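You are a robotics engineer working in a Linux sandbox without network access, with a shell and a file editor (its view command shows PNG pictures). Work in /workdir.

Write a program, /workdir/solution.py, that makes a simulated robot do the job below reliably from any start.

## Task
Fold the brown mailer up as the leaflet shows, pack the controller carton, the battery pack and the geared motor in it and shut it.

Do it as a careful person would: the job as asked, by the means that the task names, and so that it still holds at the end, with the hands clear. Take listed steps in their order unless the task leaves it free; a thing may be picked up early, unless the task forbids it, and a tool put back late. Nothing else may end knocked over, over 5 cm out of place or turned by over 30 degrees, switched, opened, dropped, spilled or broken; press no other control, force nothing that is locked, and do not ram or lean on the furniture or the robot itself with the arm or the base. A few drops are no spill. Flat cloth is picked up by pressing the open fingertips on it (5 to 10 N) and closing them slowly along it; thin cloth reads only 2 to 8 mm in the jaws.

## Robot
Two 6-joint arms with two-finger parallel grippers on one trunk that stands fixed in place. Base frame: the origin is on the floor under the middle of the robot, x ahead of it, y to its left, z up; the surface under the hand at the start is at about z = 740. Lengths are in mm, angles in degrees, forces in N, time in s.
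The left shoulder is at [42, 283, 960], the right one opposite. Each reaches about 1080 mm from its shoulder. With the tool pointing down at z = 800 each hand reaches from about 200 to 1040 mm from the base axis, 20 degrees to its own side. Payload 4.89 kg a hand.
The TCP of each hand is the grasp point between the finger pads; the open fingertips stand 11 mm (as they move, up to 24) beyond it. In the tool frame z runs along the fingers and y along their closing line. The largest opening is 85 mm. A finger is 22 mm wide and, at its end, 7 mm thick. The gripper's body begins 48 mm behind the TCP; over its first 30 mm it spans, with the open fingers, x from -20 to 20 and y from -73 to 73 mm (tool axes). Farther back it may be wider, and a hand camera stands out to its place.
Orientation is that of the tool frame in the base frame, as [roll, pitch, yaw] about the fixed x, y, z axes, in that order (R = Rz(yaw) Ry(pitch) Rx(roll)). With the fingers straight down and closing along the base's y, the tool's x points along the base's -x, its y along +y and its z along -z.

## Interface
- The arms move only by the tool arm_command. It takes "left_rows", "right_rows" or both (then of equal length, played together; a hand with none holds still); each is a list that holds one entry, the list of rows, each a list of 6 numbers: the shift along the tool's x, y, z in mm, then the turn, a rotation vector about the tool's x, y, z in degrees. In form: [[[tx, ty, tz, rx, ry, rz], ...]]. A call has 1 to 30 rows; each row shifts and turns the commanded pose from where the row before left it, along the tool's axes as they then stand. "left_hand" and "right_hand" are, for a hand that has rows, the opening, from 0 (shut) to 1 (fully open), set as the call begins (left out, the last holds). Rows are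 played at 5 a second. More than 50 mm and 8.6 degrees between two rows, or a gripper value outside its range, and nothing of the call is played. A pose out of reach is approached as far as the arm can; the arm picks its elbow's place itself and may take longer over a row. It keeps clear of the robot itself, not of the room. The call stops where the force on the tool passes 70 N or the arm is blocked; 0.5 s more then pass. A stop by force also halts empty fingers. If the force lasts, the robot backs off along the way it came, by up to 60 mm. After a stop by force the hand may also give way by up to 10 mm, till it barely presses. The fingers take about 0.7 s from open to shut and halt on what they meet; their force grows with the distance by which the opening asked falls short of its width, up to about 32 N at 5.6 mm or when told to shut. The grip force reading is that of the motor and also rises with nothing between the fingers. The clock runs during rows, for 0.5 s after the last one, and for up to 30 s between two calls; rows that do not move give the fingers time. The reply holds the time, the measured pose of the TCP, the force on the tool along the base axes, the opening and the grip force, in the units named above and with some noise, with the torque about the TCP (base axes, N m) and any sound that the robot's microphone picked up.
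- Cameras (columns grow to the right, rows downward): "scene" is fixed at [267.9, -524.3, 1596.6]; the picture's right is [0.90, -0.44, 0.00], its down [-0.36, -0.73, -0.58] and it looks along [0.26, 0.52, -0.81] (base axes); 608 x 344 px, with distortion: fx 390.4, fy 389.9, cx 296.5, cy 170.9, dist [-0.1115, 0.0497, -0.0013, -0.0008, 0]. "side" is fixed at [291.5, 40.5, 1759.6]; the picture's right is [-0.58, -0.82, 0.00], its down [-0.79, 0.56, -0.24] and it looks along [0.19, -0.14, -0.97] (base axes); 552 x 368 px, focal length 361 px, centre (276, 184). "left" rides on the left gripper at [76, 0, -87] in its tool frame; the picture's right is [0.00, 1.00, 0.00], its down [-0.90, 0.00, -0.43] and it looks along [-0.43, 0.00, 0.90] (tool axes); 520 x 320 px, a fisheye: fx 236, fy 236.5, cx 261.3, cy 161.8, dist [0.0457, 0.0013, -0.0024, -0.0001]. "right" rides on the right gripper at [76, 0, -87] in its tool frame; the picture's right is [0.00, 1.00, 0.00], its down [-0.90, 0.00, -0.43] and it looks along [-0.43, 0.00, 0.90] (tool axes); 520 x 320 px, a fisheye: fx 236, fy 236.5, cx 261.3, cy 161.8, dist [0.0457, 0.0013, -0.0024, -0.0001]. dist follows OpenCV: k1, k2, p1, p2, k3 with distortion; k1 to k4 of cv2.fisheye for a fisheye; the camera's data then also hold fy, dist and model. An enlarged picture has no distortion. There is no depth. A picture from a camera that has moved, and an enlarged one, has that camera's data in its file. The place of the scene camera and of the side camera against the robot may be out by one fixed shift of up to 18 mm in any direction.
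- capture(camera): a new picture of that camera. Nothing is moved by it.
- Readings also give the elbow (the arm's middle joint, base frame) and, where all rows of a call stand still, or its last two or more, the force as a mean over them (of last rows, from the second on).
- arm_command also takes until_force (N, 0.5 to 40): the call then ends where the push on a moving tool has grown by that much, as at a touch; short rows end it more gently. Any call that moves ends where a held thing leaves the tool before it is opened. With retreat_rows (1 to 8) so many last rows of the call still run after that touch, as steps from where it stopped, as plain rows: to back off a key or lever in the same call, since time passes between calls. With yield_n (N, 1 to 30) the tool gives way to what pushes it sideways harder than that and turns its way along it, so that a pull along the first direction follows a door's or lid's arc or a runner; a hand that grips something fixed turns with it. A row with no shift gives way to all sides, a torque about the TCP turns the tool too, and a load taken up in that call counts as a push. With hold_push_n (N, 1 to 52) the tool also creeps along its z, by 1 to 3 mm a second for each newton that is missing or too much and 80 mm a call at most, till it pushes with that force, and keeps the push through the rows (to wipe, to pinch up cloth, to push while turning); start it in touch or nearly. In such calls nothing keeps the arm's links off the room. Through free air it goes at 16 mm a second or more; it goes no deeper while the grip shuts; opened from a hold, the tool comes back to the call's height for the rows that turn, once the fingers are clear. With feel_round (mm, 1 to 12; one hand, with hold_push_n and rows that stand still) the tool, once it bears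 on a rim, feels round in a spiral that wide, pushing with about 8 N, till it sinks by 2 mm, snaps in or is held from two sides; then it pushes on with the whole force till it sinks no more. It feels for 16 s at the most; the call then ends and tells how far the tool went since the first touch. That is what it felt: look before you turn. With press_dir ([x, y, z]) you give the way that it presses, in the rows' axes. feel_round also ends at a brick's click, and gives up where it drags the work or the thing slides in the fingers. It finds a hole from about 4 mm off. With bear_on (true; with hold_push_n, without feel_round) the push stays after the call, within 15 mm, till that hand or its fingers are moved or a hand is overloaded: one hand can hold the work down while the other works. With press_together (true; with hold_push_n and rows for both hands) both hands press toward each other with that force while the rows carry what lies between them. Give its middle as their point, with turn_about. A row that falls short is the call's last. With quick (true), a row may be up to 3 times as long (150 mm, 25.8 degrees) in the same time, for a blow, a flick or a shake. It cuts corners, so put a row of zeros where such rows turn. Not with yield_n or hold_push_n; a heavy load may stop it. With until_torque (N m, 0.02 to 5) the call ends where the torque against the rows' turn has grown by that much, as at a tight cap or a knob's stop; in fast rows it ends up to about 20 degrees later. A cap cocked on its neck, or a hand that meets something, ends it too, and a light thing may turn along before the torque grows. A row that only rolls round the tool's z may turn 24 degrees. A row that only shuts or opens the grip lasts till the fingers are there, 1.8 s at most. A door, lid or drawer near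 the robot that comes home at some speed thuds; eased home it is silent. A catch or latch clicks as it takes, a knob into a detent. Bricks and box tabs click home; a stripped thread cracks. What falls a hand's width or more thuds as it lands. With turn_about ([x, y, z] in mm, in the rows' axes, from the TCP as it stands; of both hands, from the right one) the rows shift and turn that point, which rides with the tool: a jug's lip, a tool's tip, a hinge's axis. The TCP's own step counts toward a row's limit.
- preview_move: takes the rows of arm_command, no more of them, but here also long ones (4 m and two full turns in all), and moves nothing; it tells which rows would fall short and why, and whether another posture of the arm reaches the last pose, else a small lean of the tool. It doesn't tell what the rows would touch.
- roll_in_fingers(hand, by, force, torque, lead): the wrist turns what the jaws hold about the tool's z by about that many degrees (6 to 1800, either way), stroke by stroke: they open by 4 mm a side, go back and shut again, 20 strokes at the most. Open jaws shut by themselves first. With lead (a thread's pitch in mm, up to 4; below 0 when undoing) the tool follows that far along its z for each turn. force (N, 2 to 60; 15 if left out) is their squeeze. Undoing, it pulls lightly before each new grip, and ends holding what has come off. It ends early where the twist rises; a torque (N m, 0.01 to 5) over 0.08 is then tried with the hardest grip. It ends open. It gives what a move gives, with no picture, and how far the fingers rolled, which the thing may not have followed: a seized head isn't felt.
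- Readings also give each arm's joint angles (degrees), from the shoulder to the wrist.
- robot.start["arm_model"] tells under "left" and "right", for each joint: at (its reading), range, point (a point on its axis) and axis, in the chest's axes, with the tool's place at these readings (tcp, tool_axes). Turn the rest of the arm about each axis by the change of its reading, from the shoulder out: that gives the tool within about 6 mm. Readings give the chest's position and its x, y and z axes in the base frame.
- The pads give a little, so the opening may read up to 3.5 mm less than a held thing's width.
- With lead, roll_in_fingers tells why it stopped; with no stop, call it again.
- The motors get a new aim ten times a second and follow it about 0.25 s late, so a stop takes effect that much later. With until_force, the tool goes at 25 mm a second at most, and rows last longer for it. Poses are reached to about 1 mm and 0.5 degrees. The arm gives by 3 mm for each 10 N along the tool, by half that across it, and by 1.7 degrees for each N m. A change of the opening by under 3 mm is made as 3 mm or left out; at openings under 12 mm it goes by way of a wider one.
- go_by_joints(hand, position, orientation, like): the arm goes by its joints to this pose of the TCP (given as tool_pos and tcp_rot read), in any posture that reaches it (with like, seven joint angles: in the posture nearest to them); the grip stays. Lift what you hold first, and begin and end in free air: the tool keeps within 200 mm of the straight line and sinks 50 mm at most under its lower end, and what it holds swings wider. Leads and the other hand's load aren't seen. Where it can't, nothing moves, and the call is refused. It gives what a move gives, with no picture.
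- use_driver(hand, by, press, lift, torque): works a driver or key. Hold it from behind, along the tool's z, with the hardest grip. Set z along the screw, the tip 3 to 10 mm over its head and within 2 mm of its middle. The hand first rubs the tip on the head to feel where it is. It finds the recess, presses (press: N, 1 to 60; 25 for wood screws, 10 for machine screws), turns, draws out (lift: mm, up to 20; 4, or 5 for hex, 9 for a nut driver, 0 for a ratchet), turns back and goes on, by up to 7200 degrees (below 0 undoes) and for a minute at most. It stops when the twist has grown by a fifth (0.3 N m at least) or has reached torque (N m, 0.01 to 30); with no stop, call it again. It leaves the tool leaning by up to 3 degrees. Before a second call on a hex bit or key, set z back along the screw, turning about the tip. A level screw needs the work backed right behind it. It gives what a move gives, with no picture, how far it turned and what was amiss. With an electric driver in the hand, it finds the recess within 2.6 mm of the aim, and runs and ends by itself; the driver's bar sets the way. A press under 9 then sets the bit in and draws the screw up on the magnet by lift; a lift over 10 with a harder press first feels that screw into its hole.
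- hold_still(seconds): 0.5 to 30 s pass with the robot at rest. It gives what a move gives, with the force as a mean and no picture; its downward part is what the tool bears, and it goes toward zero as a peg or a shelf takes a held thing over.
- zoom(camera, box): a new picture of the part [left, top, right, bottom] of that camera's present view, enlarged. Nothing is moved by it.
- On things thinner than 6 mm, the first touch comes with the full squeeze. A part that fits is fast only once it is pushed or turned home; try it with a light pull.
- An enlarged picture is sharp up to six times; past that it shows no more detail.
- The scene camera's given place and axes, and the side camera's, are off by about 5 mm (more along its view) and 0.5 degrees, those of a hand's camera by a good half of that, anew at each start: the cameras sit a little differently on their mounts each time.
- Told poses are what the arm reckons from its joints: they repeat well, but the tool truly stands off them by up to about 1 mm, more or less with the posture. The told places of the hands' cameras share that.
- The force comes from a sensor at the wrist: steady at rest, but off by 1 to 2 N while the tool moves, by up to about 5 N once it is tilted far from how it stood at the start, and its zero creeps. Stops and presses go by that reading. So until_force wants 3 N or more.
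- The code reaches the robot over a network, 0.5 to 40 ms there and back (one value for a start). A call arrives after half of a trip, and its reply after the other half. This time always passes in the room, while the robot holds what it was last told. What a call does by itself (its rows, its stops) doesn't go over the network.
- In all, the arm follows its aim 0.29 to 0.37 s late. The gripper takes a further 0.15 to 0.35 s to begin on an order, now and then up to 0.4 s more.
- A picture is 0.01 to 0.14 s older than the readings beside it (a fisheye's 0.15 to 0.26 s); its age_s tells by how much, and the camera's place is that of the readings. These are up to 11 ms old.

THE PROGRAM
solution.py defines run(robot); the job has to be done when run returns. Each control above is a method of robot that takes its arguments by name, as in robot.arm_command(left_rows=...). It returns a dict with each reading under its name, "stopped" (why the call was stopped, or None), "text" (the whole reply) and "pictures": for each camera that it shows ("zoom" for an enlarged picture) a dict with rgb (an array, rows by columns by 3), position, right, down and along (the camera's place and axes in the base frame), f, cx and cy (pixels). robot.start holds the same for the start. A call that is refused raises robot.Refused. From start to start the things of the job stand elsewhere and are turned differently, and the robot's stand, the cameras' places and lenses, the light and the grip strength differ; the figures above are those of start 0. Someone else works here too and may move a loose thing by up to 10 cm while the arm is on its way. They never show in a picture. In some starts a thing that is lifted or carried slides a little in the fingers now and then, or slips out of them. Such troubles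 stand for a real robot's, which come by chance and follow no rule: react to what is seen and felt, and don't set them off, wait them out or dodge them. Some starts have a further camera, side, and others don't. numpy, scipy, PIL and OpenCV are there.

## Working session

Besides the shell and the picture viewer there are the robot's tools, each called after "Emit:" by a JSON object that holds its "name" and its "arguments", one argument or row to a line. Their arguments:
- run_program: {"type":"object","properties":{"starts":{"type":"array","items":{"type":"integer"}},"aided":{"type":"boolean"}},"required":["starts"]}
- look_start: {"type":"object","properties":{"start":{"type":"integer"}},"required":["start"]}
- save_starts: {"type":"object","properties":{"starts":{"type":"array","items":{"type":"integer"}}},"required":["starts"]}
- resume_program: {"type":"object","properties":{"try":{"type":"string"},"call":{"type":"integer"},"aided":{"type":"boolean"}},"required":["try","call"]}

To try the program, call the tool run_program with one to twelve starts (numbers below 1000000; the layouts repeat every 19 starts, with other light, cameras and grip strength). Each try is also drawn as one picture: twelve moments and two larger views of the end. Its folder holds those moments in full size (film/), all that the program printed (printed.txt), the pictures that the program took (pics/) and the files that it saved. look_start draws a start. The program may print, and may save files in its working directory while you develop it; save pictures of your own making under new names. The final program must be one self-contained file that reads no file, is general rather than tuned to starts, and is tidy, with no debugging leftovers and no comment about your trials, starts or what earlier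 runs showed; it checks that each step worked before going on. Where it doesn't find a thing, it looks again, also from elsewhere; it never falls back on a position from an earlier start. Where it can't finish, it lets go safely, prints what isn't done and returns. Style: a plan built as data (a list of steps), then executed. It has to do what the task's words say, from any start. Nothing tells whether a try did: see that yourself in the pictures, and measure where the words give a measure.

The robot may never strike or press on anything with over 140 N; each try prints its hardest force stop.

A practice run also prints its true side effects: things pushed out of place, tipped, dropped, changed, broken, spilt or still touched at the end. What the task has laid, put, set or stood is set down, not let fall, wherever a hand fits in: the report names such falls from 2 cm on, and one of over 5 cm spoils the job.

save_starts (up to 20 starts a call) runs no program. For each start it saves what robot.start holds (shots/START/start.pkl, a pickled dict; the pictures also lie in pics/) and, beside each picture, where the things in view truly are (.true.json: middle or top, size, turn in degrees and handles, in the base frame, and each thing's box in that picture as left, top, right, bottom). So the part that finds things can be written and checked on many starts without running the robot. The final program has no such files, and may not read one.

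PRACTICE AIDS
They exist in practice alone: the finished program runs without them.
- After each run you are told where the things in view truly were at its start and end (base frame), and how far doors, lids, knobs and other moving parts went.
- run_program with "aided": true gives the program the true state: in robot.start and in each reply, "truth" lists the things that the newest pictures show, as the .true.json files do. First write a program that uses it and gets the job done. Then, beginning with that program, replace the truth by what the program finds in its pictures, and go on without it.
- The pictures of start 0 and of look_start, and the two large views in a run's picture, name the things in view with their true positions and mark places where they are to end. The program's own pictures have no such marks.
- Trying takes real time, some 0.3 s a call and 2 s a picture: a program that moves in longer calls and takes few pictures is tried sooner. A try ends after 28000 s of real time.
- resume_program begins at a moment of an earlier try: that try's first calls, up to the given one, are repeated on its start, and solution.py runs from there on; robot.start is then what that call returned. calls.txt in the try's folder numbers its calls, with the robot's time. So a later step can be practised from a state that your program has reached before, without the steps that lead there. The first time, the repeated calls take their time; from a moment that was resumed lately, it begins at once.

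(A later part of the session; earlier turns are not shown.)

```bash
cd /workdir; cat src/c_steps.py
```

```text
# ---------------------------------------------------------------- front and back wall

def pinch(hand, what, thickness=CARD):
    hand.grip(0)
    expect(abs(hand.width - thickness) < 0.3 * thickness + 1.2, f"the {what} is not in the jaws")


def front_grip(z, y=45, x=-59):
    return tip((x, y, z), tool(-90, 0, 12))


def take_front_wall(hand, y=45):
    hand.go(front_grip(170, y + 50, -66), front_grip(95, y + 18, -66), grip=44)
    hand.go(front_grip(30, y + 4, -64), front_grip(9, y), mm=20)
    pinch(hand, "front wall")


def leave_front_wall(hand, y=45):
    hand.go(front_grip(8, y), mm=5)
    hand.go(*[front_grip(8, y)] * 3, front_grip(95, y + 18, -63), grip=36)


def lift_flap(hand, crease, out, length, y):
    """Raise a flat flap by the friction of a fingertip on its edge. Returns the felt error in X."""
    edge = (11 * out, 0, TIP)

    def at(r, z):
        return tip((crease + out * r, y, z), tool(-4, -2 * out), edge)

    for _ in range(3):
        hand.go(at(length + 6, 70), grip=0)
        hand.go(at(length + 6, 6), mm=25)
        hand.go(at(length + 4, -1), mm=4)
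        idle, r = hand.force[0], length - 2
        for _ in range(5):
            hand.go(at(r, -1), mm=2)
            push = out * (hand.force[0] - idle)
            if push > 11:
                break
            r -= min(3.5, (13 - push) / 2.5)
        error = out * (apply(hand.pose, edge)[0] - crease) - length
        arc = [(r - error + slack) * np.array(cs(angle)) for angle, slack in ((24, 1), (46, 0.5), (62, 0))]
        hand.go(at(r - 0.4, 7), mm=1.5)
        hand.go(*[at(error + dx, dz - 1) for dx, dz in arc])
        lifted = out * (hand.force[0] - idle) > 2.2
        hand.go(at(32, length + 6), at(length + 4, length + 4))
        if lifted:
            break
    return out * error


def fold_front_wall(job, _):
    """One hand holds the floor down; the other lifts the wall and bends it past upright, as it springs back."""
    hand = job.hand_at_front()
    if hand.other.distance(hand.other.world(pose([35, 200, 0]))) < 330:
        hand = hand.other
    holder, y = hand.other, -28

    def on_floor(z, y=30, x=35):
        return tip((x, y, z), tool(-90, 0, 35), (11, 0, TIP))

    holder.go(on_floor(170, 120), on_floor(60), grip=0)
    holder.go(on_floor(8), mm=20)
    depth = -6 if job.attempt % 2 else -14
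    holder.go(on_floor(depth), on_floor(depth, x=32), mm=4)
    expect(holder.force[2] > 10, "the floor is not under the finger")
    hand.go(tip((-130, 40, 170), tool(-4)))
    error = lift_flap(hand, -59, -1, 64.5, y) if job.folds["front wall"] < 18 else 0

    def at(x, z):
        return tip((x + error, y, z), tool(-4), (-11, 0, TIP))

    def arc(angle):
        return at(-59 - 45 * cs(angle)[0], 2.5 + 45 * cs(angle)[1])

    hand.go(at(-128, 70), at(-126, 8), at(-116, 12), at(-105, 26), at(-88, 38), at(-72, 43), at(-57, 45),
            *map(arc, (110, 125, 135, 141)))
    job.rig.wait(5)
    hand.go(arc(115), at(-80, 48), at(-100, 90), at(-100, 150))
    holder.go(on_floor(3), on_floor(20), on_floor(170, 120))


def fold_back_wall(job, _):
    """Lift the far end of the blank by the tuck flap and swing it over the back wall's crease."""
    holder, y = job.hand_at_front(), 30
    hand = holder.other
    take_front_wall(holder, y)
    holder.go(front_grip(-1, y), mm=4)
    hand.go(tip((230, 40, 170), tool(-4)))
    if job.folds["tuck flap"] < 18:
        lift_flap(hand, 238.6, 1, 58, -y)

    def scoop(x, z):
        return tip((x, -y, z), tool(-90), finger(1, 64))

    def swing(wall, lid, lean=0):
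        x, z = 65 * np.array(cs(wall)) + 114.6 * np.array(cs(wall + lid))
        return tip((59 + x, -y, 1.4 + z), tool(-90, -lean), (0, 0, TIP + 3.1))

    def on_flap(dy, z):
        return tip((-15, 146 + dy, z), tool(-90, 0, 35), (11, 0, tip_length(50)))

    hand.go(scoop(298, 70))
    hand.go(scoop(298, 40), scoop(298, 7), grip=64, mm=20)
    hand.go(scoop(289, 9), scoop(281, 18), scoop(270, 26), scoop(262, 22))
    hand.go(raised(swing(0, 0), 3), grip=30, mm=6)
    hand.go(swing(0, 0), grip=0)
    pinch(hand, "tuck flap")
    leave_front_wall(holder, y)
    holder.go(on_flap(20, 93), on_flap(5, 33), on_flap(0, 8), grip=50, mm=25)
    holder.go(on_flap(0, -8), mm=4)
    hand.go(swing(0, 12), *[swing(wall, 25) for wall in range(0, 91, 10)])
    hand.go(*[swing(*at) for at in ((100, 25, 8), (110, 25, 16), (120, 22, 24),
                                    (128, 20, 30), (134, 18, 33), (139, 17, 35))])
    job.rig.wait(5)
    hand.go(*[swing(*at) for at in ((128, 18, 28), (118, 14, 20), (108, 10, 12), (98, 6, 5), (88, 3), (84, 0))])
    hand.grip(40)
    job.rig.move({hand: [raised(swing(84, 0), 110)], holder: [on_flap(0, 3), on_flap(30, 60)]}, {})


def slide_mailer(job, place):
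    """Take the mailer by its front wall and slide it to one of the chosen places."""
    hand = job.hand_at_front()
    take_front_wall(hand)
    job.rig.frame = job.places[place]
    hand.go(front_grip(9), mm=20)
    expect(hand.width > CARD / 2, "the front wall has slipped out")
    leave_front_wall(hand)


# ---------------------------------------------------------------- ears and side walls

EAR_SWEEPS = (
    (tool(0, -12, 45), ((102, 141), (88, 139), (54, 134), (32, 120), (24, 97), (28.5, 78), (38, 60))),
    (tool(0, 10, 25), ((-92, 130), (-76, 130), (-52, 132), (-31, 122), (-19, 100), (-18.4, 80), (-27.7, 62))))


def fold_ears(job, hand):
    """Sweep the back ear and the front ear of one side in, while the other hand holds the front wall."""
    take_front_wall(hand.other)
    hand.other.go(front_grip(-1), mm=4)
    for lean, sweep in EAR_SWEEPS:
        path = [tip((x, y, 26), lean) for x, y in sweep]
        hand.go(pose([0, 60, 80]) @ path[0], pose([0, 25, 8]) @ path[0], path[0], grip=0)
        hand.go(*path[1:], mm=16)
        job.rig.wait(4)
        hand.go(*path[-2:2:-1], pose([0, 30, 20]) @ path[3], pose([0, 70, 80]) @ path[3], mm=20)
    leave_front_wall(hand.other)


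def upper(y, z, lean):
    """The open hand beside the mailer, placed by the tip of its inner, upper finger."""
    return tip((0, y, z), tool(0, -4, lean), finger(-1, 55))


def lower(y, z, lean=0, width=55):
    return tip((0, y, z), tool(0, -4, lean), finger(1, width))


RAISE_SIDE = [upper(173, 88, 40), upper(153, 100, 42), upper(131, 109, 44),
              upper(111, 112, 46), upper(92, 112, 48), upper(66, 102, 50)]


def get_under_side(job, hand, hold):
    """The other hand rolls the mailer, so that the side flap leaves the table and a finger fits under it."""
    def rolled(*angles):
        return [hinge(np.array([0, 94.0, 0]), X, -angle) @ hold for angle in angles]

    hand.go(upper(232, 130, 28), upper(232, 88, 28), grip=55)
    hand.other.go(*rolled(0, 7, 14, 20))
    hand.go(upper(215, 88, 30), upper(203, 100, 33), mm=10)
    job.rig.move({hand.other: rolled(15, 10, 5, 0),
                  hand: [upper(195, 103, 35), upper(189, 101, 37), upper(181, 95, 38), RAISE_SIDE[0]]}, {})
    hand.other.go(raised(hold, -9), mm=4)


def crease_side(job, hand):
    """Stand a side flap up once, so that it stays off the table when it has sprung back."""
    take_front_wall(hand.other)
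    get_under_side(job, hand, front_grip(9))
    hand.go(*RAISE_SIDE[1:5])
    job.rig.wait(2)
    hand.go(*RAISE_SIDE[3::-1], upper(200, 80, 36), upper(220, 150, 25))
    leave_front_wall(hand.other)


def has_sprung_open(job, hand):
    return job.attempt > 0 and job.folds[f"{hand.name} outer wall"] < 75


def uncurl_side(job, hand):
    """A side flap that has sprung open curls over the ears. Stroke it flat, and stand only its outer wall up again."""
    def at(y, z, lean=0):
        return tip((3, y, z), tool(0, -4, lean))

    take_front_wall(hand.other)
    hand.other.go(front_grip(-1), mm=4)
    hand.go(tip((-20, 110, 190), tool(-30, -4)), at(45, 130), at(45, 64), grip=0)
    hand.go(at(105, 62), at(135, 45), at(165, 30), at(188, 12), at(190, -2), mm=12)
    job.rig.wait(6)
    hand.go(at(215, 8), at(240, 20, 15), at(230, 14, 48), mm=20)
    hand.go(at(160, 12, 48), at(142, 22, 48), at(124, 40, 48), at(101, 50, 48), mm=12)
    job.rig.wait(5)
    hand.go(at(124, 40, 48), at(190, 40, 48), at(230, 130, 25))
    leave_front_wall(hand.other)
    job.see_mailer({f"{hand.name} outer wall": (48, 15), f"{hand.name} wall top": (12, 15),
                    f"{hand.name} inner wall": (18, 15)})


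def wrap_side(job, hand):
    """Raise the side flap and roll it over the ears."""
    hand.go(*RAISE_SIDE[1:])
    expect(np.linalg.norm(hand.other.force[:2]) < 14 and hand.width < 60, "the side flap does not rise freely")
    hand.go(*[lower(95.4, 50, lean) for lean in (46, 40, 33, 26, 19, 12, 6, 0)])
    for width, z in ((44, 38), (32, 26), (26, 17)):
        hand.go(*[lower(95.2, z, 0, width)] * 2, grip=width)
    squeeze_side(job, hand)


def squeeze_side(job, hand):
    """Squeeze the side wall double and draw its tabs down into the slots."""
    def at(z):
        return lower(94.6, z, 0, 9.5)

    clicks = job.rig.clicks
    # The inner wall has to rise a little while its tabs slide over the floor.
    for z in (16, 20, 22, 24, 20, 26, 22, 28):
        hand.go(*[at(z)] * 6, grip=0)
        if hand.width < 11:
            break
    expect(6 < hand.width < 11, "the side wall does not close over the ears")
    top = apply(hand.pose, MID)[2]
    for depth in (16, 20, 23):
        hand.go(raised(at(0), top - depth), mm=5)
        if job.rig.clicks > clicks or apply(hand.pose, MID)[2] < top - 4:
            break
    hand.relax()
    if job.rig.clicks == clicks:
        press_with_palm(job, hand)
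    if job.rig.clicks > clicks:
        job.latched.add(hand)
    hand.grip(30)
    hand.go(at(92))


def press_with_palm(job, hand):
    """Hold the side wall lightly, lean the hand until its body bears on the wall's top, and press the tabs in."""
    def at(x, z, lean=35):
        return tip((x, 89.8, z), tool(0, -lean), finger(0, 9.5))

    clicks = job.rig.clicks
    hand.grip(7, 6)
    hand.go(at(5, 24, 15), at(15, 32))
    for z in (7, 2, -3, -7, -11):
        hand.go(at(15, z), mm=4)
        if job.rig.clicks > clicks or hand.force[2] > 50:
            break
    hand.go(at(15, 26), mm=8)


def press_tabs_home(job, hand):
    """Press on the side wall. It stands 3 mm too high while its tabs rest on the floor."""
    def at(z):
        return tip((0, 88, z), tool(0, -4))

    hand.go(tip((-20, 130, 190), tool(-30, -4)))
    if job.attempt or hand not in job.latched:
        hand.go(lower(105, 100, 0, 36), grip=36)
        hand.go(lower(105, 38, 0, 36), lower(100, 25, 0, 36), mm=20)
        squeeze_side(job, hand)
    hand.go(at(100), at(90), at(90), at(75), grip=0)
    hand.go(at(56), mm=3)
    height = apply(hand.pose, MID)[2]
    hand.go(at(70), at(100))
    expect(64 < height < 68.5 + 0.3 * job.attempt, "the side wall's tabs are not in their slots")


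def lean_lid_back(job, hand):
    """Bend the lid back, out of the way of the hands."""
    def at(angle):
        return tip((46 + 100 * cs(angle)[1], -15, 66 + 100 * cs(angle)[0]), tool(0, -10, 30))

    hand.go(tip((-15, 90, 180), tool(-30, -10, 20)), at(-30), grip=0)
    hand.go(*map(at, (-15, 0, 15, 30, 42, 52)))
    job.rig.wait(2)
    hand.go(*map(at, (35, 15, -5, -25)))


def lock_first_side(job, hand):
    """The other hand holds front and back wall upright by their far ears while this side is wrapped."""
    holder = hand.other

    def ear_tips(z):
        return tip((0, 90.5, z), tool(0, -3), (0, 0, TIP - 15))

    def on_ears(x, z, width):
        return tip((x, 90, z), tool(-90), finger(0, width))

    def on_floor(z, y=0):
        return tip((-18, y, z), tool(-44, 3, 27.5), (11, 7, TIP))

    if has_sprung_open(job, hand):
        uncurl_side(job, hand)
    holder.go(tip((-30, 130, 190), tool(-45, -7)), ear_tips(110), grip=30)
    hand.go(on_ears(-25, 180, 76), on_ears(-20, 140, 76), on_ears(0, 100, 76), on_ears(4, 74, 76), grip=76)
    hand.go(on_ears(4, 63, 76), mm=4)
    hand.go(*[on_ears(2, 60, 54)] * 2, grip=54)
    hand.go(*[on_ears(0, 53, 36)] * 2, grip=36)
    holder.go(ear_tips(35), mm=25)
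    pinch(holder, "pair of ears", 1.5 * CARD)
    hand.go(on_ears(0, 75, 36), on_ears(-25, 140, 36))
    # Press till the ears slip in the jaws: then both of them rest on the floor.
    for z in (19, 16, 13, 10):
        holder.go(ear_tips(z), mm=4)
        if apply(holder.pose, MID)[2] < 14.5:
            break
    lean_lid_back(job, hand)

    # The walls now lean in. Pulling the ears up by a few millimetres opens them for the inner wall.
    hand.go(on_floor(110, 45), on_floor(40, 12), on_floor(10), mm=25)
    hand.go(on_floor(-21), mm=4)
    holder.relax()
    bottom = holder.pose[2, 3]
    for _ in range(12):
        missing = bottom + 6.3 - holder.pose[2, 3]
        if missing < 0.3:
            break
        holder.go(raised(holder.local(holder.aim), min(4, 1.2 * missing)), mm=4)
    holder.go(raised(holder.pose, -1), mm=4)
    hand.go(on_floor(10), on_floor(40, 12), on_floor(110, 45), tip((-10, 200, 170), tool(0, -4, 25)), mm=25)

    hand.go(upper(240, 120, 36), upper(235, 66, 42), grip=55)
    hand.go(upper(196, 58, 42), upper(182, 72, 41), RAISE_SIDE[0], mm=15)
    wrap_side(job, hand)
    holder.grip(30)
    holder.go(ear_tips(125))


def lock_second_side(job, hand):
    """The other hand holds the mailer by its locked side while this side is wrapped."""
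    holder = hand.other

    def on_wall(z):
        return tip((0, 90, z), tool(0, -4))

    if has_sprung_open(job, hand):
        uncurl_side(job, hand)
    holder.go(tip((-20, 130, 190), tool(-30, -4)), on_wall(100), on_wall(70), on_wall(32), grip=36)
    pinch(holder, "locked side wall", 9.5)
    get_under_side(job, hand, on_wall(32))
    wrap_side(job, hand)
    holder.relax()
    holder.grip(36)
    holder.go(on_wall(110))


# ---------------------------------------------------------------- the parts

CLOSEST = 270                               # how near the wrist can come to the arm's first axis at table height


def over(hand, frame, z, width):
    return hand.beside(frame, tip((0, 0, z), tool(), finger(0, width)))


def grasp_frame(hand, place):
    """A part's frame, leaned about the closing line as far as it takes to keep the wrist off the shoulder."""
    frames = [place @ pose([0, 0, 0.15 * abs(lean)], rot(Y, lean)) for lean in (0, 10, -10, 20, -20, 30, -30)]
    return max(frames, key=lambda frame: min(CLOSEST, hand.distance(frame @ pose(260 * Z))))


def round_the_lid(p, z, width):
    """Waypoints from a point on the table to the side of the mailer, clear of its lid and wings."""
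    y = math.copysign(max(240, abs(p[1])), p[1])
    return [tip((x, y, z), tool(), finger(0, width)) for x in (p[0], -10)] if p[0] > 20 and abs(p[1]) > 60 else []


def draw_clear(job, hand, part):
    """Pinch a part with the jaws parallel to the side wall, and draw it away from the mailer."""
    x, y, yaw = flat(hand.local(job.parts[part]))
    size = part.length if abs(yaw) < 45 else part.width
    R = rot(Z, (yaw + 45) % 90 - 45) @ tool(-90, 0, 20)

    def at(y, z):
        return tip((x, y, z), R, finger(0, size))

    y = max(y, 112 if abs(x) < 110 else 0)
    hand.go(at(y + 40, 150), at(y + 20, 72), at(y, 36), grip=85)
    hand.go(at(y, 8), mm=5, until_force=8)
    hand.grip(0, 5)
    hand.go(at(220, 11), mm=15, carrying=True)
    hand.grip(85)
    hand.go(at(250, 150))
    job.parts[part] = hand.world(pose([x, 220, 0], rot(Z, yaw)))


def approach(job, part):
    """Bring a hand above a part, until a look shows it there with room for the fingers, or in the mailer."""
    for _ in range(5):
        hand = job.hand_for(part)
        aimed = grasp_frame(hand, job.parts[part])
        hand.go(over(hand, aimed, 270, 85), over(hand, aimed, 135, 85), grip=85)
        missing = job.spot([part], job.look(hand))
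        below = not missing and np.linalg.norm((job.parts[part] - aimed)[:2, 3]) < 30
        if not below:
            hand.go(over(hand, aimed, 270, 85))
            job.find_parts(missing)
            hand = job.hand_for(part)
        if job.is_crowded(part):
            draw_clear(job, hand, part)
        elif below or missing and job.is_packed(part):
            return hand
    raise Trouble(f"the {part.name} is not below the hand")


def pick(job, hand, part):
    """Take a part across its short side."""
    def at(z):
        return over(hand, grasp_frame(hand, job.parts[part]), z, part.width)

    hand.go(at(90), at(32), grip=min(85, part.width + 34))
    hand.go(at(5), mm=5, until_force=8)
    expect(hand.pose[2, 3] < tip_length(part.width) + 9, f"a finger has come down on the {part.name}")
    hand.grip(0, 5)
    expect(abs(hand.width - part.width) < 4.5, f"the {part.name} is not in the jaws")
    job.carried = hand, part
    carry(job, at(35))


def carry(job, *path):
    hand, part = job.carried
    for target in path:
        hand.go(target, carrying=True)
        expect(hand.width > part.width - 6, f"the {part.name} has slipped out")


def set_down(job):
    """Lower the carried part until it touches, and let go of it."""
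    hand, part = job.carried
    hand.go(raised(hand.pose, tip_length(part.width) + 2 - hand.pose[2, 3]), mm=3, until_force=5)
    hand.grip(part.width + 9, 3)
    job.carried = None
    hand.go(raised(hand.pose, 30))


def lay_aside(job, hand, part):
    """Move a part, turned as it is, to a free spot beside the workplace."""
    spot = job.free_spot(part)
    there = spot @ inv(job.parts[part]) @ grasp_frame(hand, job.parts[part])
    pick(job, hand, part)
    carry(job, over(hand, there, 35, part.width), over(hand, there, 12, part.width))
    set_down(job)
    job.parts[part] = spot
    hand.go(raised(hand.pose, 200))


def make_room(job, _):
    """Lay aside the parts that the mailer would meet on its way to the workplace."""
    for part in PARTS:
        if job.in_the_way(job.parts[part]):
            lay_aside(job, approach(job, part), part)
            job.stand_back()


def push_to_berth(job, hand, part):
    """Push a part that has slipped into the mailer to its berth: by its side or, where no finger fits, by its top."""
    def at(y, z):
        return tip((4, y, z), tool(-90))

    ys = {other: hand.local(place)[1, 3] for other, place in job.parts.items() if job.is_packed(other)}
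    way = hand.side * part.berth - ys[part]
    behind = ys[part] - math.copysign(part.width / 2 + 11, way)
    start = behind - math.copysign(6, way)
    if abs(start) > 68 or any(abs(y - start) < other.width / 2 + 13 for other, y in ys.items()):
        start = np.clip(ys[part], -66, 66)
    hand.go(at(start, 150), at(start, 72), grip=0)
    hand.go(at(start, 9), mm=4, until_force=6)
    height = apply(hand.pose, MID)[2]
    hand.go(at(behind + way, 9) if height < 14 else at(start + way, height - 4), mm=6)
    hand.go(raised(hand.pose, 140))


def put_in(job, hand, part):
    """Set a part down near the middle, where the gripper has room, and push it over to its berth."""
    def at(y, z, width=part.width):
        return tip((4, y, z), tool(), finger(0, width))

    pick(job, hand, part)
    start, y, berth = hand.pose[:3, 3], hand.side * part.y, hand.side * part.berth
    if abs(start[1]) > 100:
        side = math.copysign(165, start[1])
        carry(job, *round_the_lid(start, 35, part.width), at(side, 35), at(side, 92))
    else:
        carry(job, raised(hand.pose, 57))
    carry(job, at(y, 92), at(y, 36))
    set_down(job)
    if berth != y:
        away = math.copysign(1, y)
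        behind, pushed = y - away * (part.width / 2 + 18), berth - away * (part.width / 2 + 12.5)
        hand.go(*[at(behind, 35, 0)] * 4, at(behind, 9, 0), grip=0)
        hand.go(at(pushed, 9, 0), mm=6)
        hand.go(at(pushed - 8 * away, 12, 0), at(behind, 60, 0))


def pack(job, part):
    """Bring a part to its berth, from the table or from where it has slipped to, and see that it is there."""
    hand = approach(job, part)
    if hand.distance(job.parts[part]) < CLOSEST:
        lay_aside(job, hand, part)
        hand = approach(job, part)
    if not job.is_packed(part):
        put_in(job, hand, part)
    elif not job.is_berthed(part):
        push_to_berth(job, hand, part)
    above = tip((4, hand.side * part.y, 135), tool(), finger(0, 85))
    hand.go(above)
    hand.grip(85)
    missing = job.spot([part], job.look(hand))
    hand.go(raised(above, 125))
    job.find_parts(missing)
    expect(job.is_berthed(part), f"the {part.name} is not at its berth in the mailer")


def check_contents(job, _):
    """Look into the mailer and round it, and fetch whatever has come to lie outside."""
    job.search_parts(PARTS, job.look())
    for part in PARTS:
        if not job.is_packed(part):
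            pack(job, part)


# ---------------------------------------------------------------- wings, tuck flap and lid

NOSE = np.array([(x, side * y, z) for x in (-11, 11) for side in (-1, 1) for y, z in ((7, 0), (12.5, -8))])


def on_lid(opening, along, y=0, inward=0):
    """A point of the lid, which stands open by that angle."""
    c, s = cs(opening)
    return np.array([60.3 - along * c - inward * s, y, 66.4 + along * s - inward * c])


def lid_grip(opening, along=104.6, bend=0):
    """The pose that pinches the lid's end or, farther along, the bent tuck flap."""
    beyond = max(0, along - 114.6)
    p = on_lid(opening, along - beyond + beyond * cs(bend)[0], 40, beyond * cs(bend)[1])
    return tip(p, tool(-90, opening - 90 - bend))


def take_lid(job, hand):
    opening = job.lid_opening
    hand.go(pose([0, 100, 0]) @ lid_grip(opening, 120), grip=80)
    hand.go(lid_grip(opening, 120), lid_grip(opening), mm=25)
    pinch(hand, "lid")
    return opening


def fold_wing(job, hand):
    """The other hand holds the lid upright while this one bends the wing in."""
    holder = hand.other

    def on_wing(angle, gap=0, higher=0):
        c, s = cs(angle)
        normal = on_lid(88, 0, s, -c) - on_lid(88, 0)
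        R = tool(0, np.interp(angle, [0, 60, 150], [12, 5, -16]), 28)
        reach = gap + 1.4 - (NOSE @ R.T @ normal).min()
        return tip(on_lid(88, 76 + higher, 82 + 38 * c, 38 * s) + reach * normal, R)

    opening = take_lid(job, holder)
    holder.go(*map(lid_grip, np.linspace(opening, 88, 5)), lid_grip(88, 101))
    hand.go(tip((60, 240, 200), tool(0, 5, 28)), on_wing(0, 22, 70), on_wing(0, 22), grip=0)
    hand.go(*map(on_wing, (*range(0, 136, 15), 146, 155)))
    job.rig.wait(4)
    hand.go(*map(on_wing, (140, 120, 100, 85, 70)), on_wing(70, 50, 20), tip((0, 240, 200), tool(0, 0, 20)))
    holder.go(*map(lid_grip, np.linspace(88, 108, 4)))
    holder.go(*[lid_grip(108)] * 3, lid_grip(108, 135), pose([0, 100, 0]) @ lid_grip(108, 135), grip=60)


def on_rim(z, dy=0):
    return tip((-25, 88.5 + dy, z), tool(-90, 0, 20), (-11, 0, TIP))


def hold_rim(hand):
    hand.go(on_rim(150, 30), on_rim(78), grip=0)
    hand.go(on_rim(60), mm=4)
    expect(hand.force[2] > 10, "the side wall is not under the finger")


def leave_rim(hand):
    hand.go(on_rim(75), on_rim(150, 30))


def fold_tuck_flap(job, hand):
    """Pinch the flap and bend it over, while the other hand holds the mailer down by its rim."""
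    opening = take_lid(job, hand)
    hand.go(*map(lid_grip, np.linspace(opening, 103, 3)))
    hold_rim(hand.other)
    hand.go(*[lid_grip(103)] * 3, lid_grip(103, 134), grip=16)
    pinch(hand, "tuck flap")
    hand.go(*[lid_grip(103 + 30 * k, 134, 105 * k) for k in np.linspace(0, 1, 10)])
    hand.go(*[lid_grip(110 + 23 * k, 134, 52 + 53 * k) for k in np.linspace(1, 0, 5)])
    hand.go(*[lid_grip(110, 134, 52)] * 3, lid_grip(110, 200, 52), grip=30)
    leave_rim(hand.other)


LID_PUSHES = [(105, 20, 20), (95, 25, 20), (85, 25, 20), (76, 25, 20), (70, 25, 20), (65, 25, 20),
              (58, 26, 23), (52, 28, 26), (46, 30, 28)]
FLAP_STEERS = [(46, 62, 36, 36), (46, 80, 40, 33), (45, 97, 40, 31), (43, 112, 40, 30), (34, 112, 40, 30),
               (28, 112, 40, 30), (23, 112, 40, 30), (17, 109, 40, 26)]


def shut_lid(job, hand):
    """One finger pushes the lid down while the other steers the tuck flap in behind the front wall."""
    def heel(opening, from_end, lean, width, gap=0):
        return tip(on_lid(opening, 114.6 - from_end, 15, -1.4 - gap), tool(-90, lean), finger(1, width))

    def straddle(opening, bend, from_end, down_flap):
        c, s = cs(bend)
        back = on_lid(opening, 114.6 - from_end, 15, -1.4)
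        front = on_lid(opening, 114.6 + down_flap * c + 1.4 * s, 15, down_flap * s - 1.4 * c)
        width = np.linalg.norm(back - front)
        lean = math.degrees(math.atan2(front[2] - back[2], back[0] - front[0]))
        hand.go(*[tip((back + front) / 2, tool(-90, lean), finger(0, width))] * 2, grip=width)
        expect(np.linalg.norm(hand.force) < 15, "the lid jams")

    hold_rim(hand.other)
    start = max(job.lid_opening, 60)
    hand.go(raised(heel(start, 15, 12, 85, 20), 100), heel(start, 15, 20, 85, 20), grip=85)
    if job.lid_opening > 22:
        hand.go(*[heel(*push, 85) for push in LID_PUSHES if push[0] < start])
        hand.go(*[heel(46, 30, 28, 64)] * 2, grip=64)
        for stage in FLAP_STEERS:
            straddle(*stage)
    hand.go(*[heel(15, 40, -12, 60)] * 2, grip=60)
    for opening, lean in ((11, -6), (6, 0)):
        hand.go(heel(opening, 36, lean, 60))
        expect(np.linalg.norm(hand.force) < 15, "the lid jams")
    hand.go(heel(-3, 36, 4, 60), mm=4)
    job.rig.wait(3)
    hand.go(raised(hand.pose, 80))
    leave_rim(hand.other)


def press_lid_home(job, hand):
    """Feel whether the lid is down at the height of the walls."""
    def at(z):
        return tip((-46, 0, z), tool(-90))

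    hand.go(at(150), at(100), grip=0)
    hand.go(at(63), mm=2, until_force=8)
    height = apply(hand.pose, MID)[2]
    hand.go(at(150))
    expect(height < 70, "the lid does not go down")
```

```bash
cd /workdir; cat src/d_job.py; cat dev/build.sh; cat dev/x_peek.py; ls dev; ls runs/103_start731035/pics | head -30
```

```text
# ---------------------------------------------------------------- the job

LOOKOUT = tip((0, 160, 310), tool(-90, 0, 22))
ABOVE = pose([20, 165, 350], tool())
HIGH = pose([0, 190, 470], tool(0, 4))
ATTEMPTS = 5


class Job:
    """What is known of the mailer and the parts, and the looks that keep it up to date."""

    def __init__(self, robot):
        self.rig = Rig(robot)
        self.state = np.zeros(31)
        self.expected = dict.fromkeys(FOLDS, (0, 15))
        self.places = {}
        self.parts = {}
        self.latched = set()
        self.carried = None
        self.attempt = 0

    @property
    def mailer(self):
        return on_table(*self.state[PLACE])

    @property
    def folds(self):
        return dict(zip(FOLDS, self.state[ANGLES]))

    @property
    def lid_opening(self):
        return 180 - self.folds["back wall"] - self.folds["lid"]

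    def choose_places(self):
        """Where to slide the mailer: first clear of what stands behind it, then where both hands reach all round."""
        x, y, yaw = flat(self.mailer)
        table_front = apply(self.mailer, [(-121, 112, 0), (-121, -112, 0), (-54, 227, 0), (-54, -227, 0)])[:, 0].min()
        x, y = x - np.clip((x - 330) / 4, 30, 80), np.clip(0.8 * y, -75, 75)
        work_x = max(np.clip(x, 440, 540), table_front + 55)
        leeway = np.clip(1.1 * (610 - work_x), 20, 90)
        self.places = {"drawn back": on_table(x, y, np.clip(yaw, -18, 18)),
                       "between the hands": on_table(work_x, np.clip(y, -leeway, leeway), 0)}

    def in_the_way(self, place):
        """Whether a part that lies there would touch the mailer, or be awkward to reach behind it."""
        found, drawn, work = map(flat, (self.mailer, *self.places.values()))
        for start, end, length in ((found, drawn, 340), (drawn, work, 290)):
            for share in np.linspace(0.1, 1, 10):
                x, y, _ = apply(inv(on_table(*start + share * (end - start))), place[:3, 3])
                if -110 < x < 110 and abs(y) < 270 or 0 < x < length and abs(y) < 185:
                    return True
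        return False

    def free_spot(self, part):
        here = self.parts[part][:3, 3]
        side = np.sign(apply(inv(self.mailer), here)[1])
        x, y, _ = flat(self.places["between the hands"])
        spots = [on_table(x + dx, y + side * dy, flat(self.parts[part])[2])
                 for dx in (-40, 20, 80, 140, 200) for dy in (290, 340, 390, 440)]
        spots = [spot for spot in spots
                 if not self.in_the_way(spot) and abs((spot - self.mailer)[1, 3]) < 520
                 and all(np.linalg.norm((spot - at)[:2, 3]) > 110 for other, at in self.parts.items() if other != part)]
        expect(spots, f"there is no room for the {part.name}")
        return min(spots, key=lambda spot: np.linalg.norm(spot[:3, 3] - here))

    def hand_at_front(self):
        """The hand that the front wall is turned to."""
        _, y, yaw = flat(self.mailer)
        return self.rig.hands["right" if yaw + 0.05 * y > 0 else "left"]

    def hand_for(self, part):
        return self.rig.hands["left" if (self.parts[part] - self.mailer)[1, 3] > 0 else "right"]

    def is_packed(self, part):
        return lies_in(self.mailer, self.parts[part])

    def is_berthed(self, part):
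        y = apply(inv(self.mailer), self.parts[part][:3, 3])[1]
        return self.is_packed(part) and abs(y - part.berth) < part.play + 2 * self.attempt ** 2

    def is_crowded(self, part):
        """Whether the open hand would meet the standing walls or the lid on its way down to a part outside them."""
        knuckles = apply(inv(self.mailer) @ self.parts[part], [-76 * Y, 0 * Y, 76 * Y])
        return (self.folds["left wall top"] > 45 and not self.is_packed(part)
                and any(-80 < x < 150 and abs(y) < (110 if x < 60 else 135) for x, y, _ in knuckles))

    @property
    def station(self):
        x, y, _ = flat(self.rig.frame)
        return on_table(np.clip(x, 430, 640), np.clip(y, -100, 100), 0)

    def stand_back(self, stance=LOOKOUT, station=None, grip=0):
        hands, station = self.rig.hands.values(), self.station if station is None else station
        self.rig.move({hand: [hand.beside(station, stance)] * 3 for hand in hands}, dict.fromkeys(hands, grip))

    def look(self, *hands):
        self.rig.wait(0.5)
        names = [hand.name for hand in hands] or self.rig.hands
        return [View(name, self.rig.robot.capture(camera=name)["pictures"][name]) for name in names]

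    def look_from(self, stance, station=None):
        self.stand_back(stance, station)
        return self.look()

    def survey(self):
        """Find the flat blank, and learn from it how the two cameras sit on their mounts."""
        for x in (430, 620, 520, 430):
            views = self.look_from(HIGH, on_table(x, 0, 0))
            self.state, agreement = settle_on_card(views, search_table(views, self.state), np.zeros(16), MOUNT_SPREAD)
            if agreement > 0.6:
                self.rig.frame = self.mailer
                views += self.look_from(ABOVE) + self.look_from(LOOKOUT)
                guess = np.r_[self.state[PLACE], np.zeros(28)]
                spread = np.r_[30, 30, 15, np.zeros(16), MOUNT_SPREAD]
                self.state, agreement = fit_edges(views, self.state, guess, spread)
                if agreement > 0.85:
                    self.rig.frame = self.mailer
                    self.choose_places()
                    return self.find_parts(PARTS, views[:2])
            self.state[:] = 0
        raise Trouble("the flat mailer is not to be found")

    def see_mailer(self, wanted, clicked=False):
        """Find the mailer with the wanted folds made, half made or not made. A click speaks for their being made."""
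        before, _ = np.array([self.expected[fold] for fold in FOLDS]).T
        after, slack = np.array([wanted.get(fold, self.expected[fold]) for fold in FOLDS]).T
        for attempt, shift in enumerate(((0, 0, 0), (0, 0, 0), (-40, 0, 50), (0, 0, 0))):
            views, fits = self.look_from(pose(shift) @ LOOKOUT), []
            for share in (1, 0.5, 0) if wanted else (1,):
                guess = np.r_[flat(self.rig.frame), before + share * (after - before), self.state[19:]]
                spread = np.where((share < 1) & (abs(after - before) > 5), 10, slack / 3 + 3 * (attempt > 1))
                state, agreement = settle_on_card(views, search_table(views, guess) if attempt % 2 else guess, spread)
                fits.append((overlap(views, state) + (share == 1) * (120 if clicked else 30), agreement, state))
            _, agreement, state = max(fits, key=lambda fit: fit[0])
            if agreement > 0.7:
                self.state = state
                self.rig.frame = self.mailer
                return
        raise Trouble("the mailer is not to be made out")

    def spot(self, parts, views):
        """Note where these parts are in the pictures. Returns those that are not in them."""
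        def doubt(sighting):
            part, frame, misfit = sighting
            return misfit + min(0.5, np.linalg.norm((frame - self.parts.get(part, frame))[:2, 3]) / 600)

        seen = [sighting for view in views for sighting in sightings(view, self.state[MOUNT[view.name]], self.mailer)]
        best = {part: frame for part, frame, _ in sorted(seen, key=doubt, reverse=True) if part in parts}
        self.parts.update(best)
        return [part for part in parts if part not in best]

    def search_parts(self, parts, views):
        """Look from elsewhere for the parts that these pictures don't show. Returns those that stay unseen."""
        x, y, _ = flat(self.station)
        missing = self.spot(parts, views)
        for dx, dy in ((50, 0), (-20, 110), (-20, -110), (130, 0)):
            if missing:
                missing = self.spot(missing, self.look_from(HIGH, on_table(x + dx, y / 2 + dy, 0)))
        self.stand_back()
        return missing

    def find_parts(self, parts, views=()):
        missing = self.search_parts(parts, views)
        expect(not missing, "not to be found: " + ", ".join(part.name for part in missing))

    def let_go(self):
        """Put down or release whatever is held, and draw both hands back along their fingers."""
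        for hand in [*self.rig.hands.values()] * 2:
            with suppress(Trouble, self.rig.robot.Refused):
                if hand.pose[2, 3] < 270:
                    hand.relax()
                    if self.carried and self.carried[0] is hand and hand.width > self.carried[1].width - 6:
                        set_down(self)
                    if 1.5 < hand.width < 20:
                        hand.grip(hand.width + 22)
                    back = hand.pose @ pose([0, 0, -70])
                    hand.go(back, mm=25)
                    hand.go(back, back, raised(back, max(0, 280 - back[2, 3])), grip=85, mm=25)
        self.carried = None
        with suppress(Trouble, self.rig.robot.Refused):
            self.stand_back(grip=85)

    def faults(self, step):
        """What the last look shows to be amiss after a step."""
        faults = [f"the {fold} stands at {self.folds[fold]:.0f} degrees"
                  for fold, (angle, slack) in step.folds.items() if abs(self.folds[fold] - angle) > slack + 3]
        goal = self.places.get(step.subject, self.mailer)
        if any(abs(flat(inv(goal) @ self.mailer)) > (25, 25, 8)):
            faults.append("the mailer has not arrived")
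        return faults

    def carry_out(self, step):
        """Try a step until it is seen to be done. Folds count as made when they stand, whatever happened on the way."""
        for self.attempt in range(ATTEMPTS):
            troubles, clicks = [], self.rig.clicks
            try:
                step.action(self, self.rig.hands.get(step.subject, step.subject))
            except (Trouble, self.rig.robot.Refused) as trouble:
                troubles.append(trouble)
                self.let_go()
            self.see_mailer(step.folds, self.rig.clicks > clicks)
            faults = self.faults(step)
            for complaint in troubles + faults:
                print(f"{step.name}: {complaint}")
            if not faults and (step.folds or not troubles):
                self.expected.update(step.folds)
                return
        raise Trouble(f"{ATTEMPTS} attempts have failed")


def ears(side, slack):
    return {f"{side} front ear": (87, slack), f"{side} back ear": (87, slack)}


def locked(side, walls, slack):
    return {f"{side} outer wall": (89.5, 3), f"{side} wall top": (92.5, 3), f"{side} inner wall": (86.5, 3),
            "front wall": (walls, slack), "back wall": (walls, slack), **ears(side, 3)}


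# Each step names the folds that it leaves behind: their angle, and by how much they may be off.
Step = namedtuple("Step", "name action subject folds")
PLAN = [
    Step("fold the front wall up", fold_front_wall, None, {"front wall": (79, 18)}),
    Step("clear the way", make_room, None, {}),
    Step("draw the mailer back", slide_mailer, "drawn back", {}),
    Step("fold the back wall up", fold_back_wall, None, {"back wall": (73, 15), "lid": (12, 24)}),
    Step("slide the mailer between the hands", slide_mailer, "between the hands", {}),
    Step("fold the right ears in", fold_ears, "right", ears("right", 27)),
    Step("fold the left ears in", fold_ears, "left", ears("left", 27)),
    Step("crease the left side", crease_side, "left", {"left outer wall": (42, 15)}),
    Step("lock the left side wall", lock_first_side, "left", {**locked("left", 87, 6), "lid": (-28, 30)}),
    Step("press the left tabs home", press_tabs_home, "left", {}),
    Step("lock the right side wall", lock_second_side, "right", locked("right", 89, 3)),
    Step("press the right tabs home", press_tabs_home, "right", {}),
    Step("pack the controller carton", pack, CARTON, {}),
    Step("pack the battery pack", pack, BATTERY, {}),
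    Step("pack the geared motor", pack, MOTOR, {}),
    Step("check the contents", check_contents, None, {}),
    Step("fold the left wing in", fold_wing, "left", {"left lid wing": (88, 21), "lid": (-17, 30)}),
    Step("fold the right wing in", fold_wing, "right", {"right lid wing": (88, 21)}),
    Step("fold the tuck flap", fold_tuck_flap, "left", {"tuck flap": (51, 18)}),
    Step("shut the lid", shut_lid, "left", {"lid": (91, 6), "tuck flap": (88, 15), "back wall": (91, 3)}),
    Step("press the lid home", press_lid_home, "left", {}),
]


def run(robot):
    job, remaining = Job(robot), list(PLAN)
    try:
        job.survey()
        while remaining:
            job.carry_out(remaining[0])
            remaining.pop(0)
        print("The mailer is packed and shut.")
    except Exception as trouble:
        job.let_go()
        print(f"Stopped: {trouble}. Not done: {', '.join(step.name for step in remaining)}.")
#!/bin/bash
# build.sh [shim ...]
cd /workdir; cat src/a_core.py src/b_eyes.py src/c_steps.py src/d_job.py > solution.py
for s in "$@"; do cat dev/$s.py >> solution.py; done
python -m py_compile solution.py


def run(robot):
    job = Job(robot); rig = job.rig; _truth(robot.start); _shoot(robot, "start"); _truth(robot.capture(camera="right"))
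    rig.frame = _frame(); _print(flat(rig.frame), _brief(_angles()))
    for h in rig.hands.values():
        _print(h.name, [apply(h.pose, finger(k, h.width)) for k in (1, 0, -1)], heading(h.pose), h.force, h.width)
D.pkl
build.sh
dry.py
dry2.py
dry3.py
dry4.py
e1.py
e10.py
e11.py
e12.py
e13.py
e14.py
e15.py
e16.py
e17.py
e18.py
e19.py
e2.py
e20.py
e21.py
e22.py
e23.py
e24.py
e25.py
e26.py
e27.py
e28.py
e29.py
e3.py
e30.py
e31.py
e32.py
e33.py
e34.py
e35.py
e36.py
e37.py
e38.py
e39.py
e4.py
e40.py
e41.py
e42.py
e43.py
e44.py
e45.py
e46.py
e47.py
e48.py
e49.py
e5.py
e50.py
e6.py
e7.py
e8.py
e9.py
ed.py
geo.py
kin.py
lfs.py
lib0.py
lib1.py
looks.py
margins.py
mounts.py
ortho.py
p1.py
p2.py
p3.py
p4.py
p5.py
p6.py
p7.py
rep.sh
replay.py
sh.sh
sheet.py
shim_at.py
shim_drop.py
shim_eyes.py
shim_log.py
shim_resume.py
shim_truth.py
solution_v1_31tries.py
solution_v2.py
solution_v3.py
solution_v4.py
sq.py
t1.py
t2.py
t3.py
t4.py
t5.py
t6.py
t7.py
t8.py
x.py
x_lid.py
x_lock.py
x_peek.py
x_relock.py
000_left.json
000_left.png
000_right.json
000_right.png
000_scene.json
000_scene.png
000_side.json
000_side.png
003_left.json
003_left.png
004_right.json
004_right.png
008_left.json
008_left.png
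009_right.json
009_right.png
013_left.json
013_left.png
014_right.json
014_right.png
038_left.json
038_left.png
039_right.json
039_right.png
072_left.json
072_left.png
073_right.json
073_right.png
098_left.json
098_left.png
```

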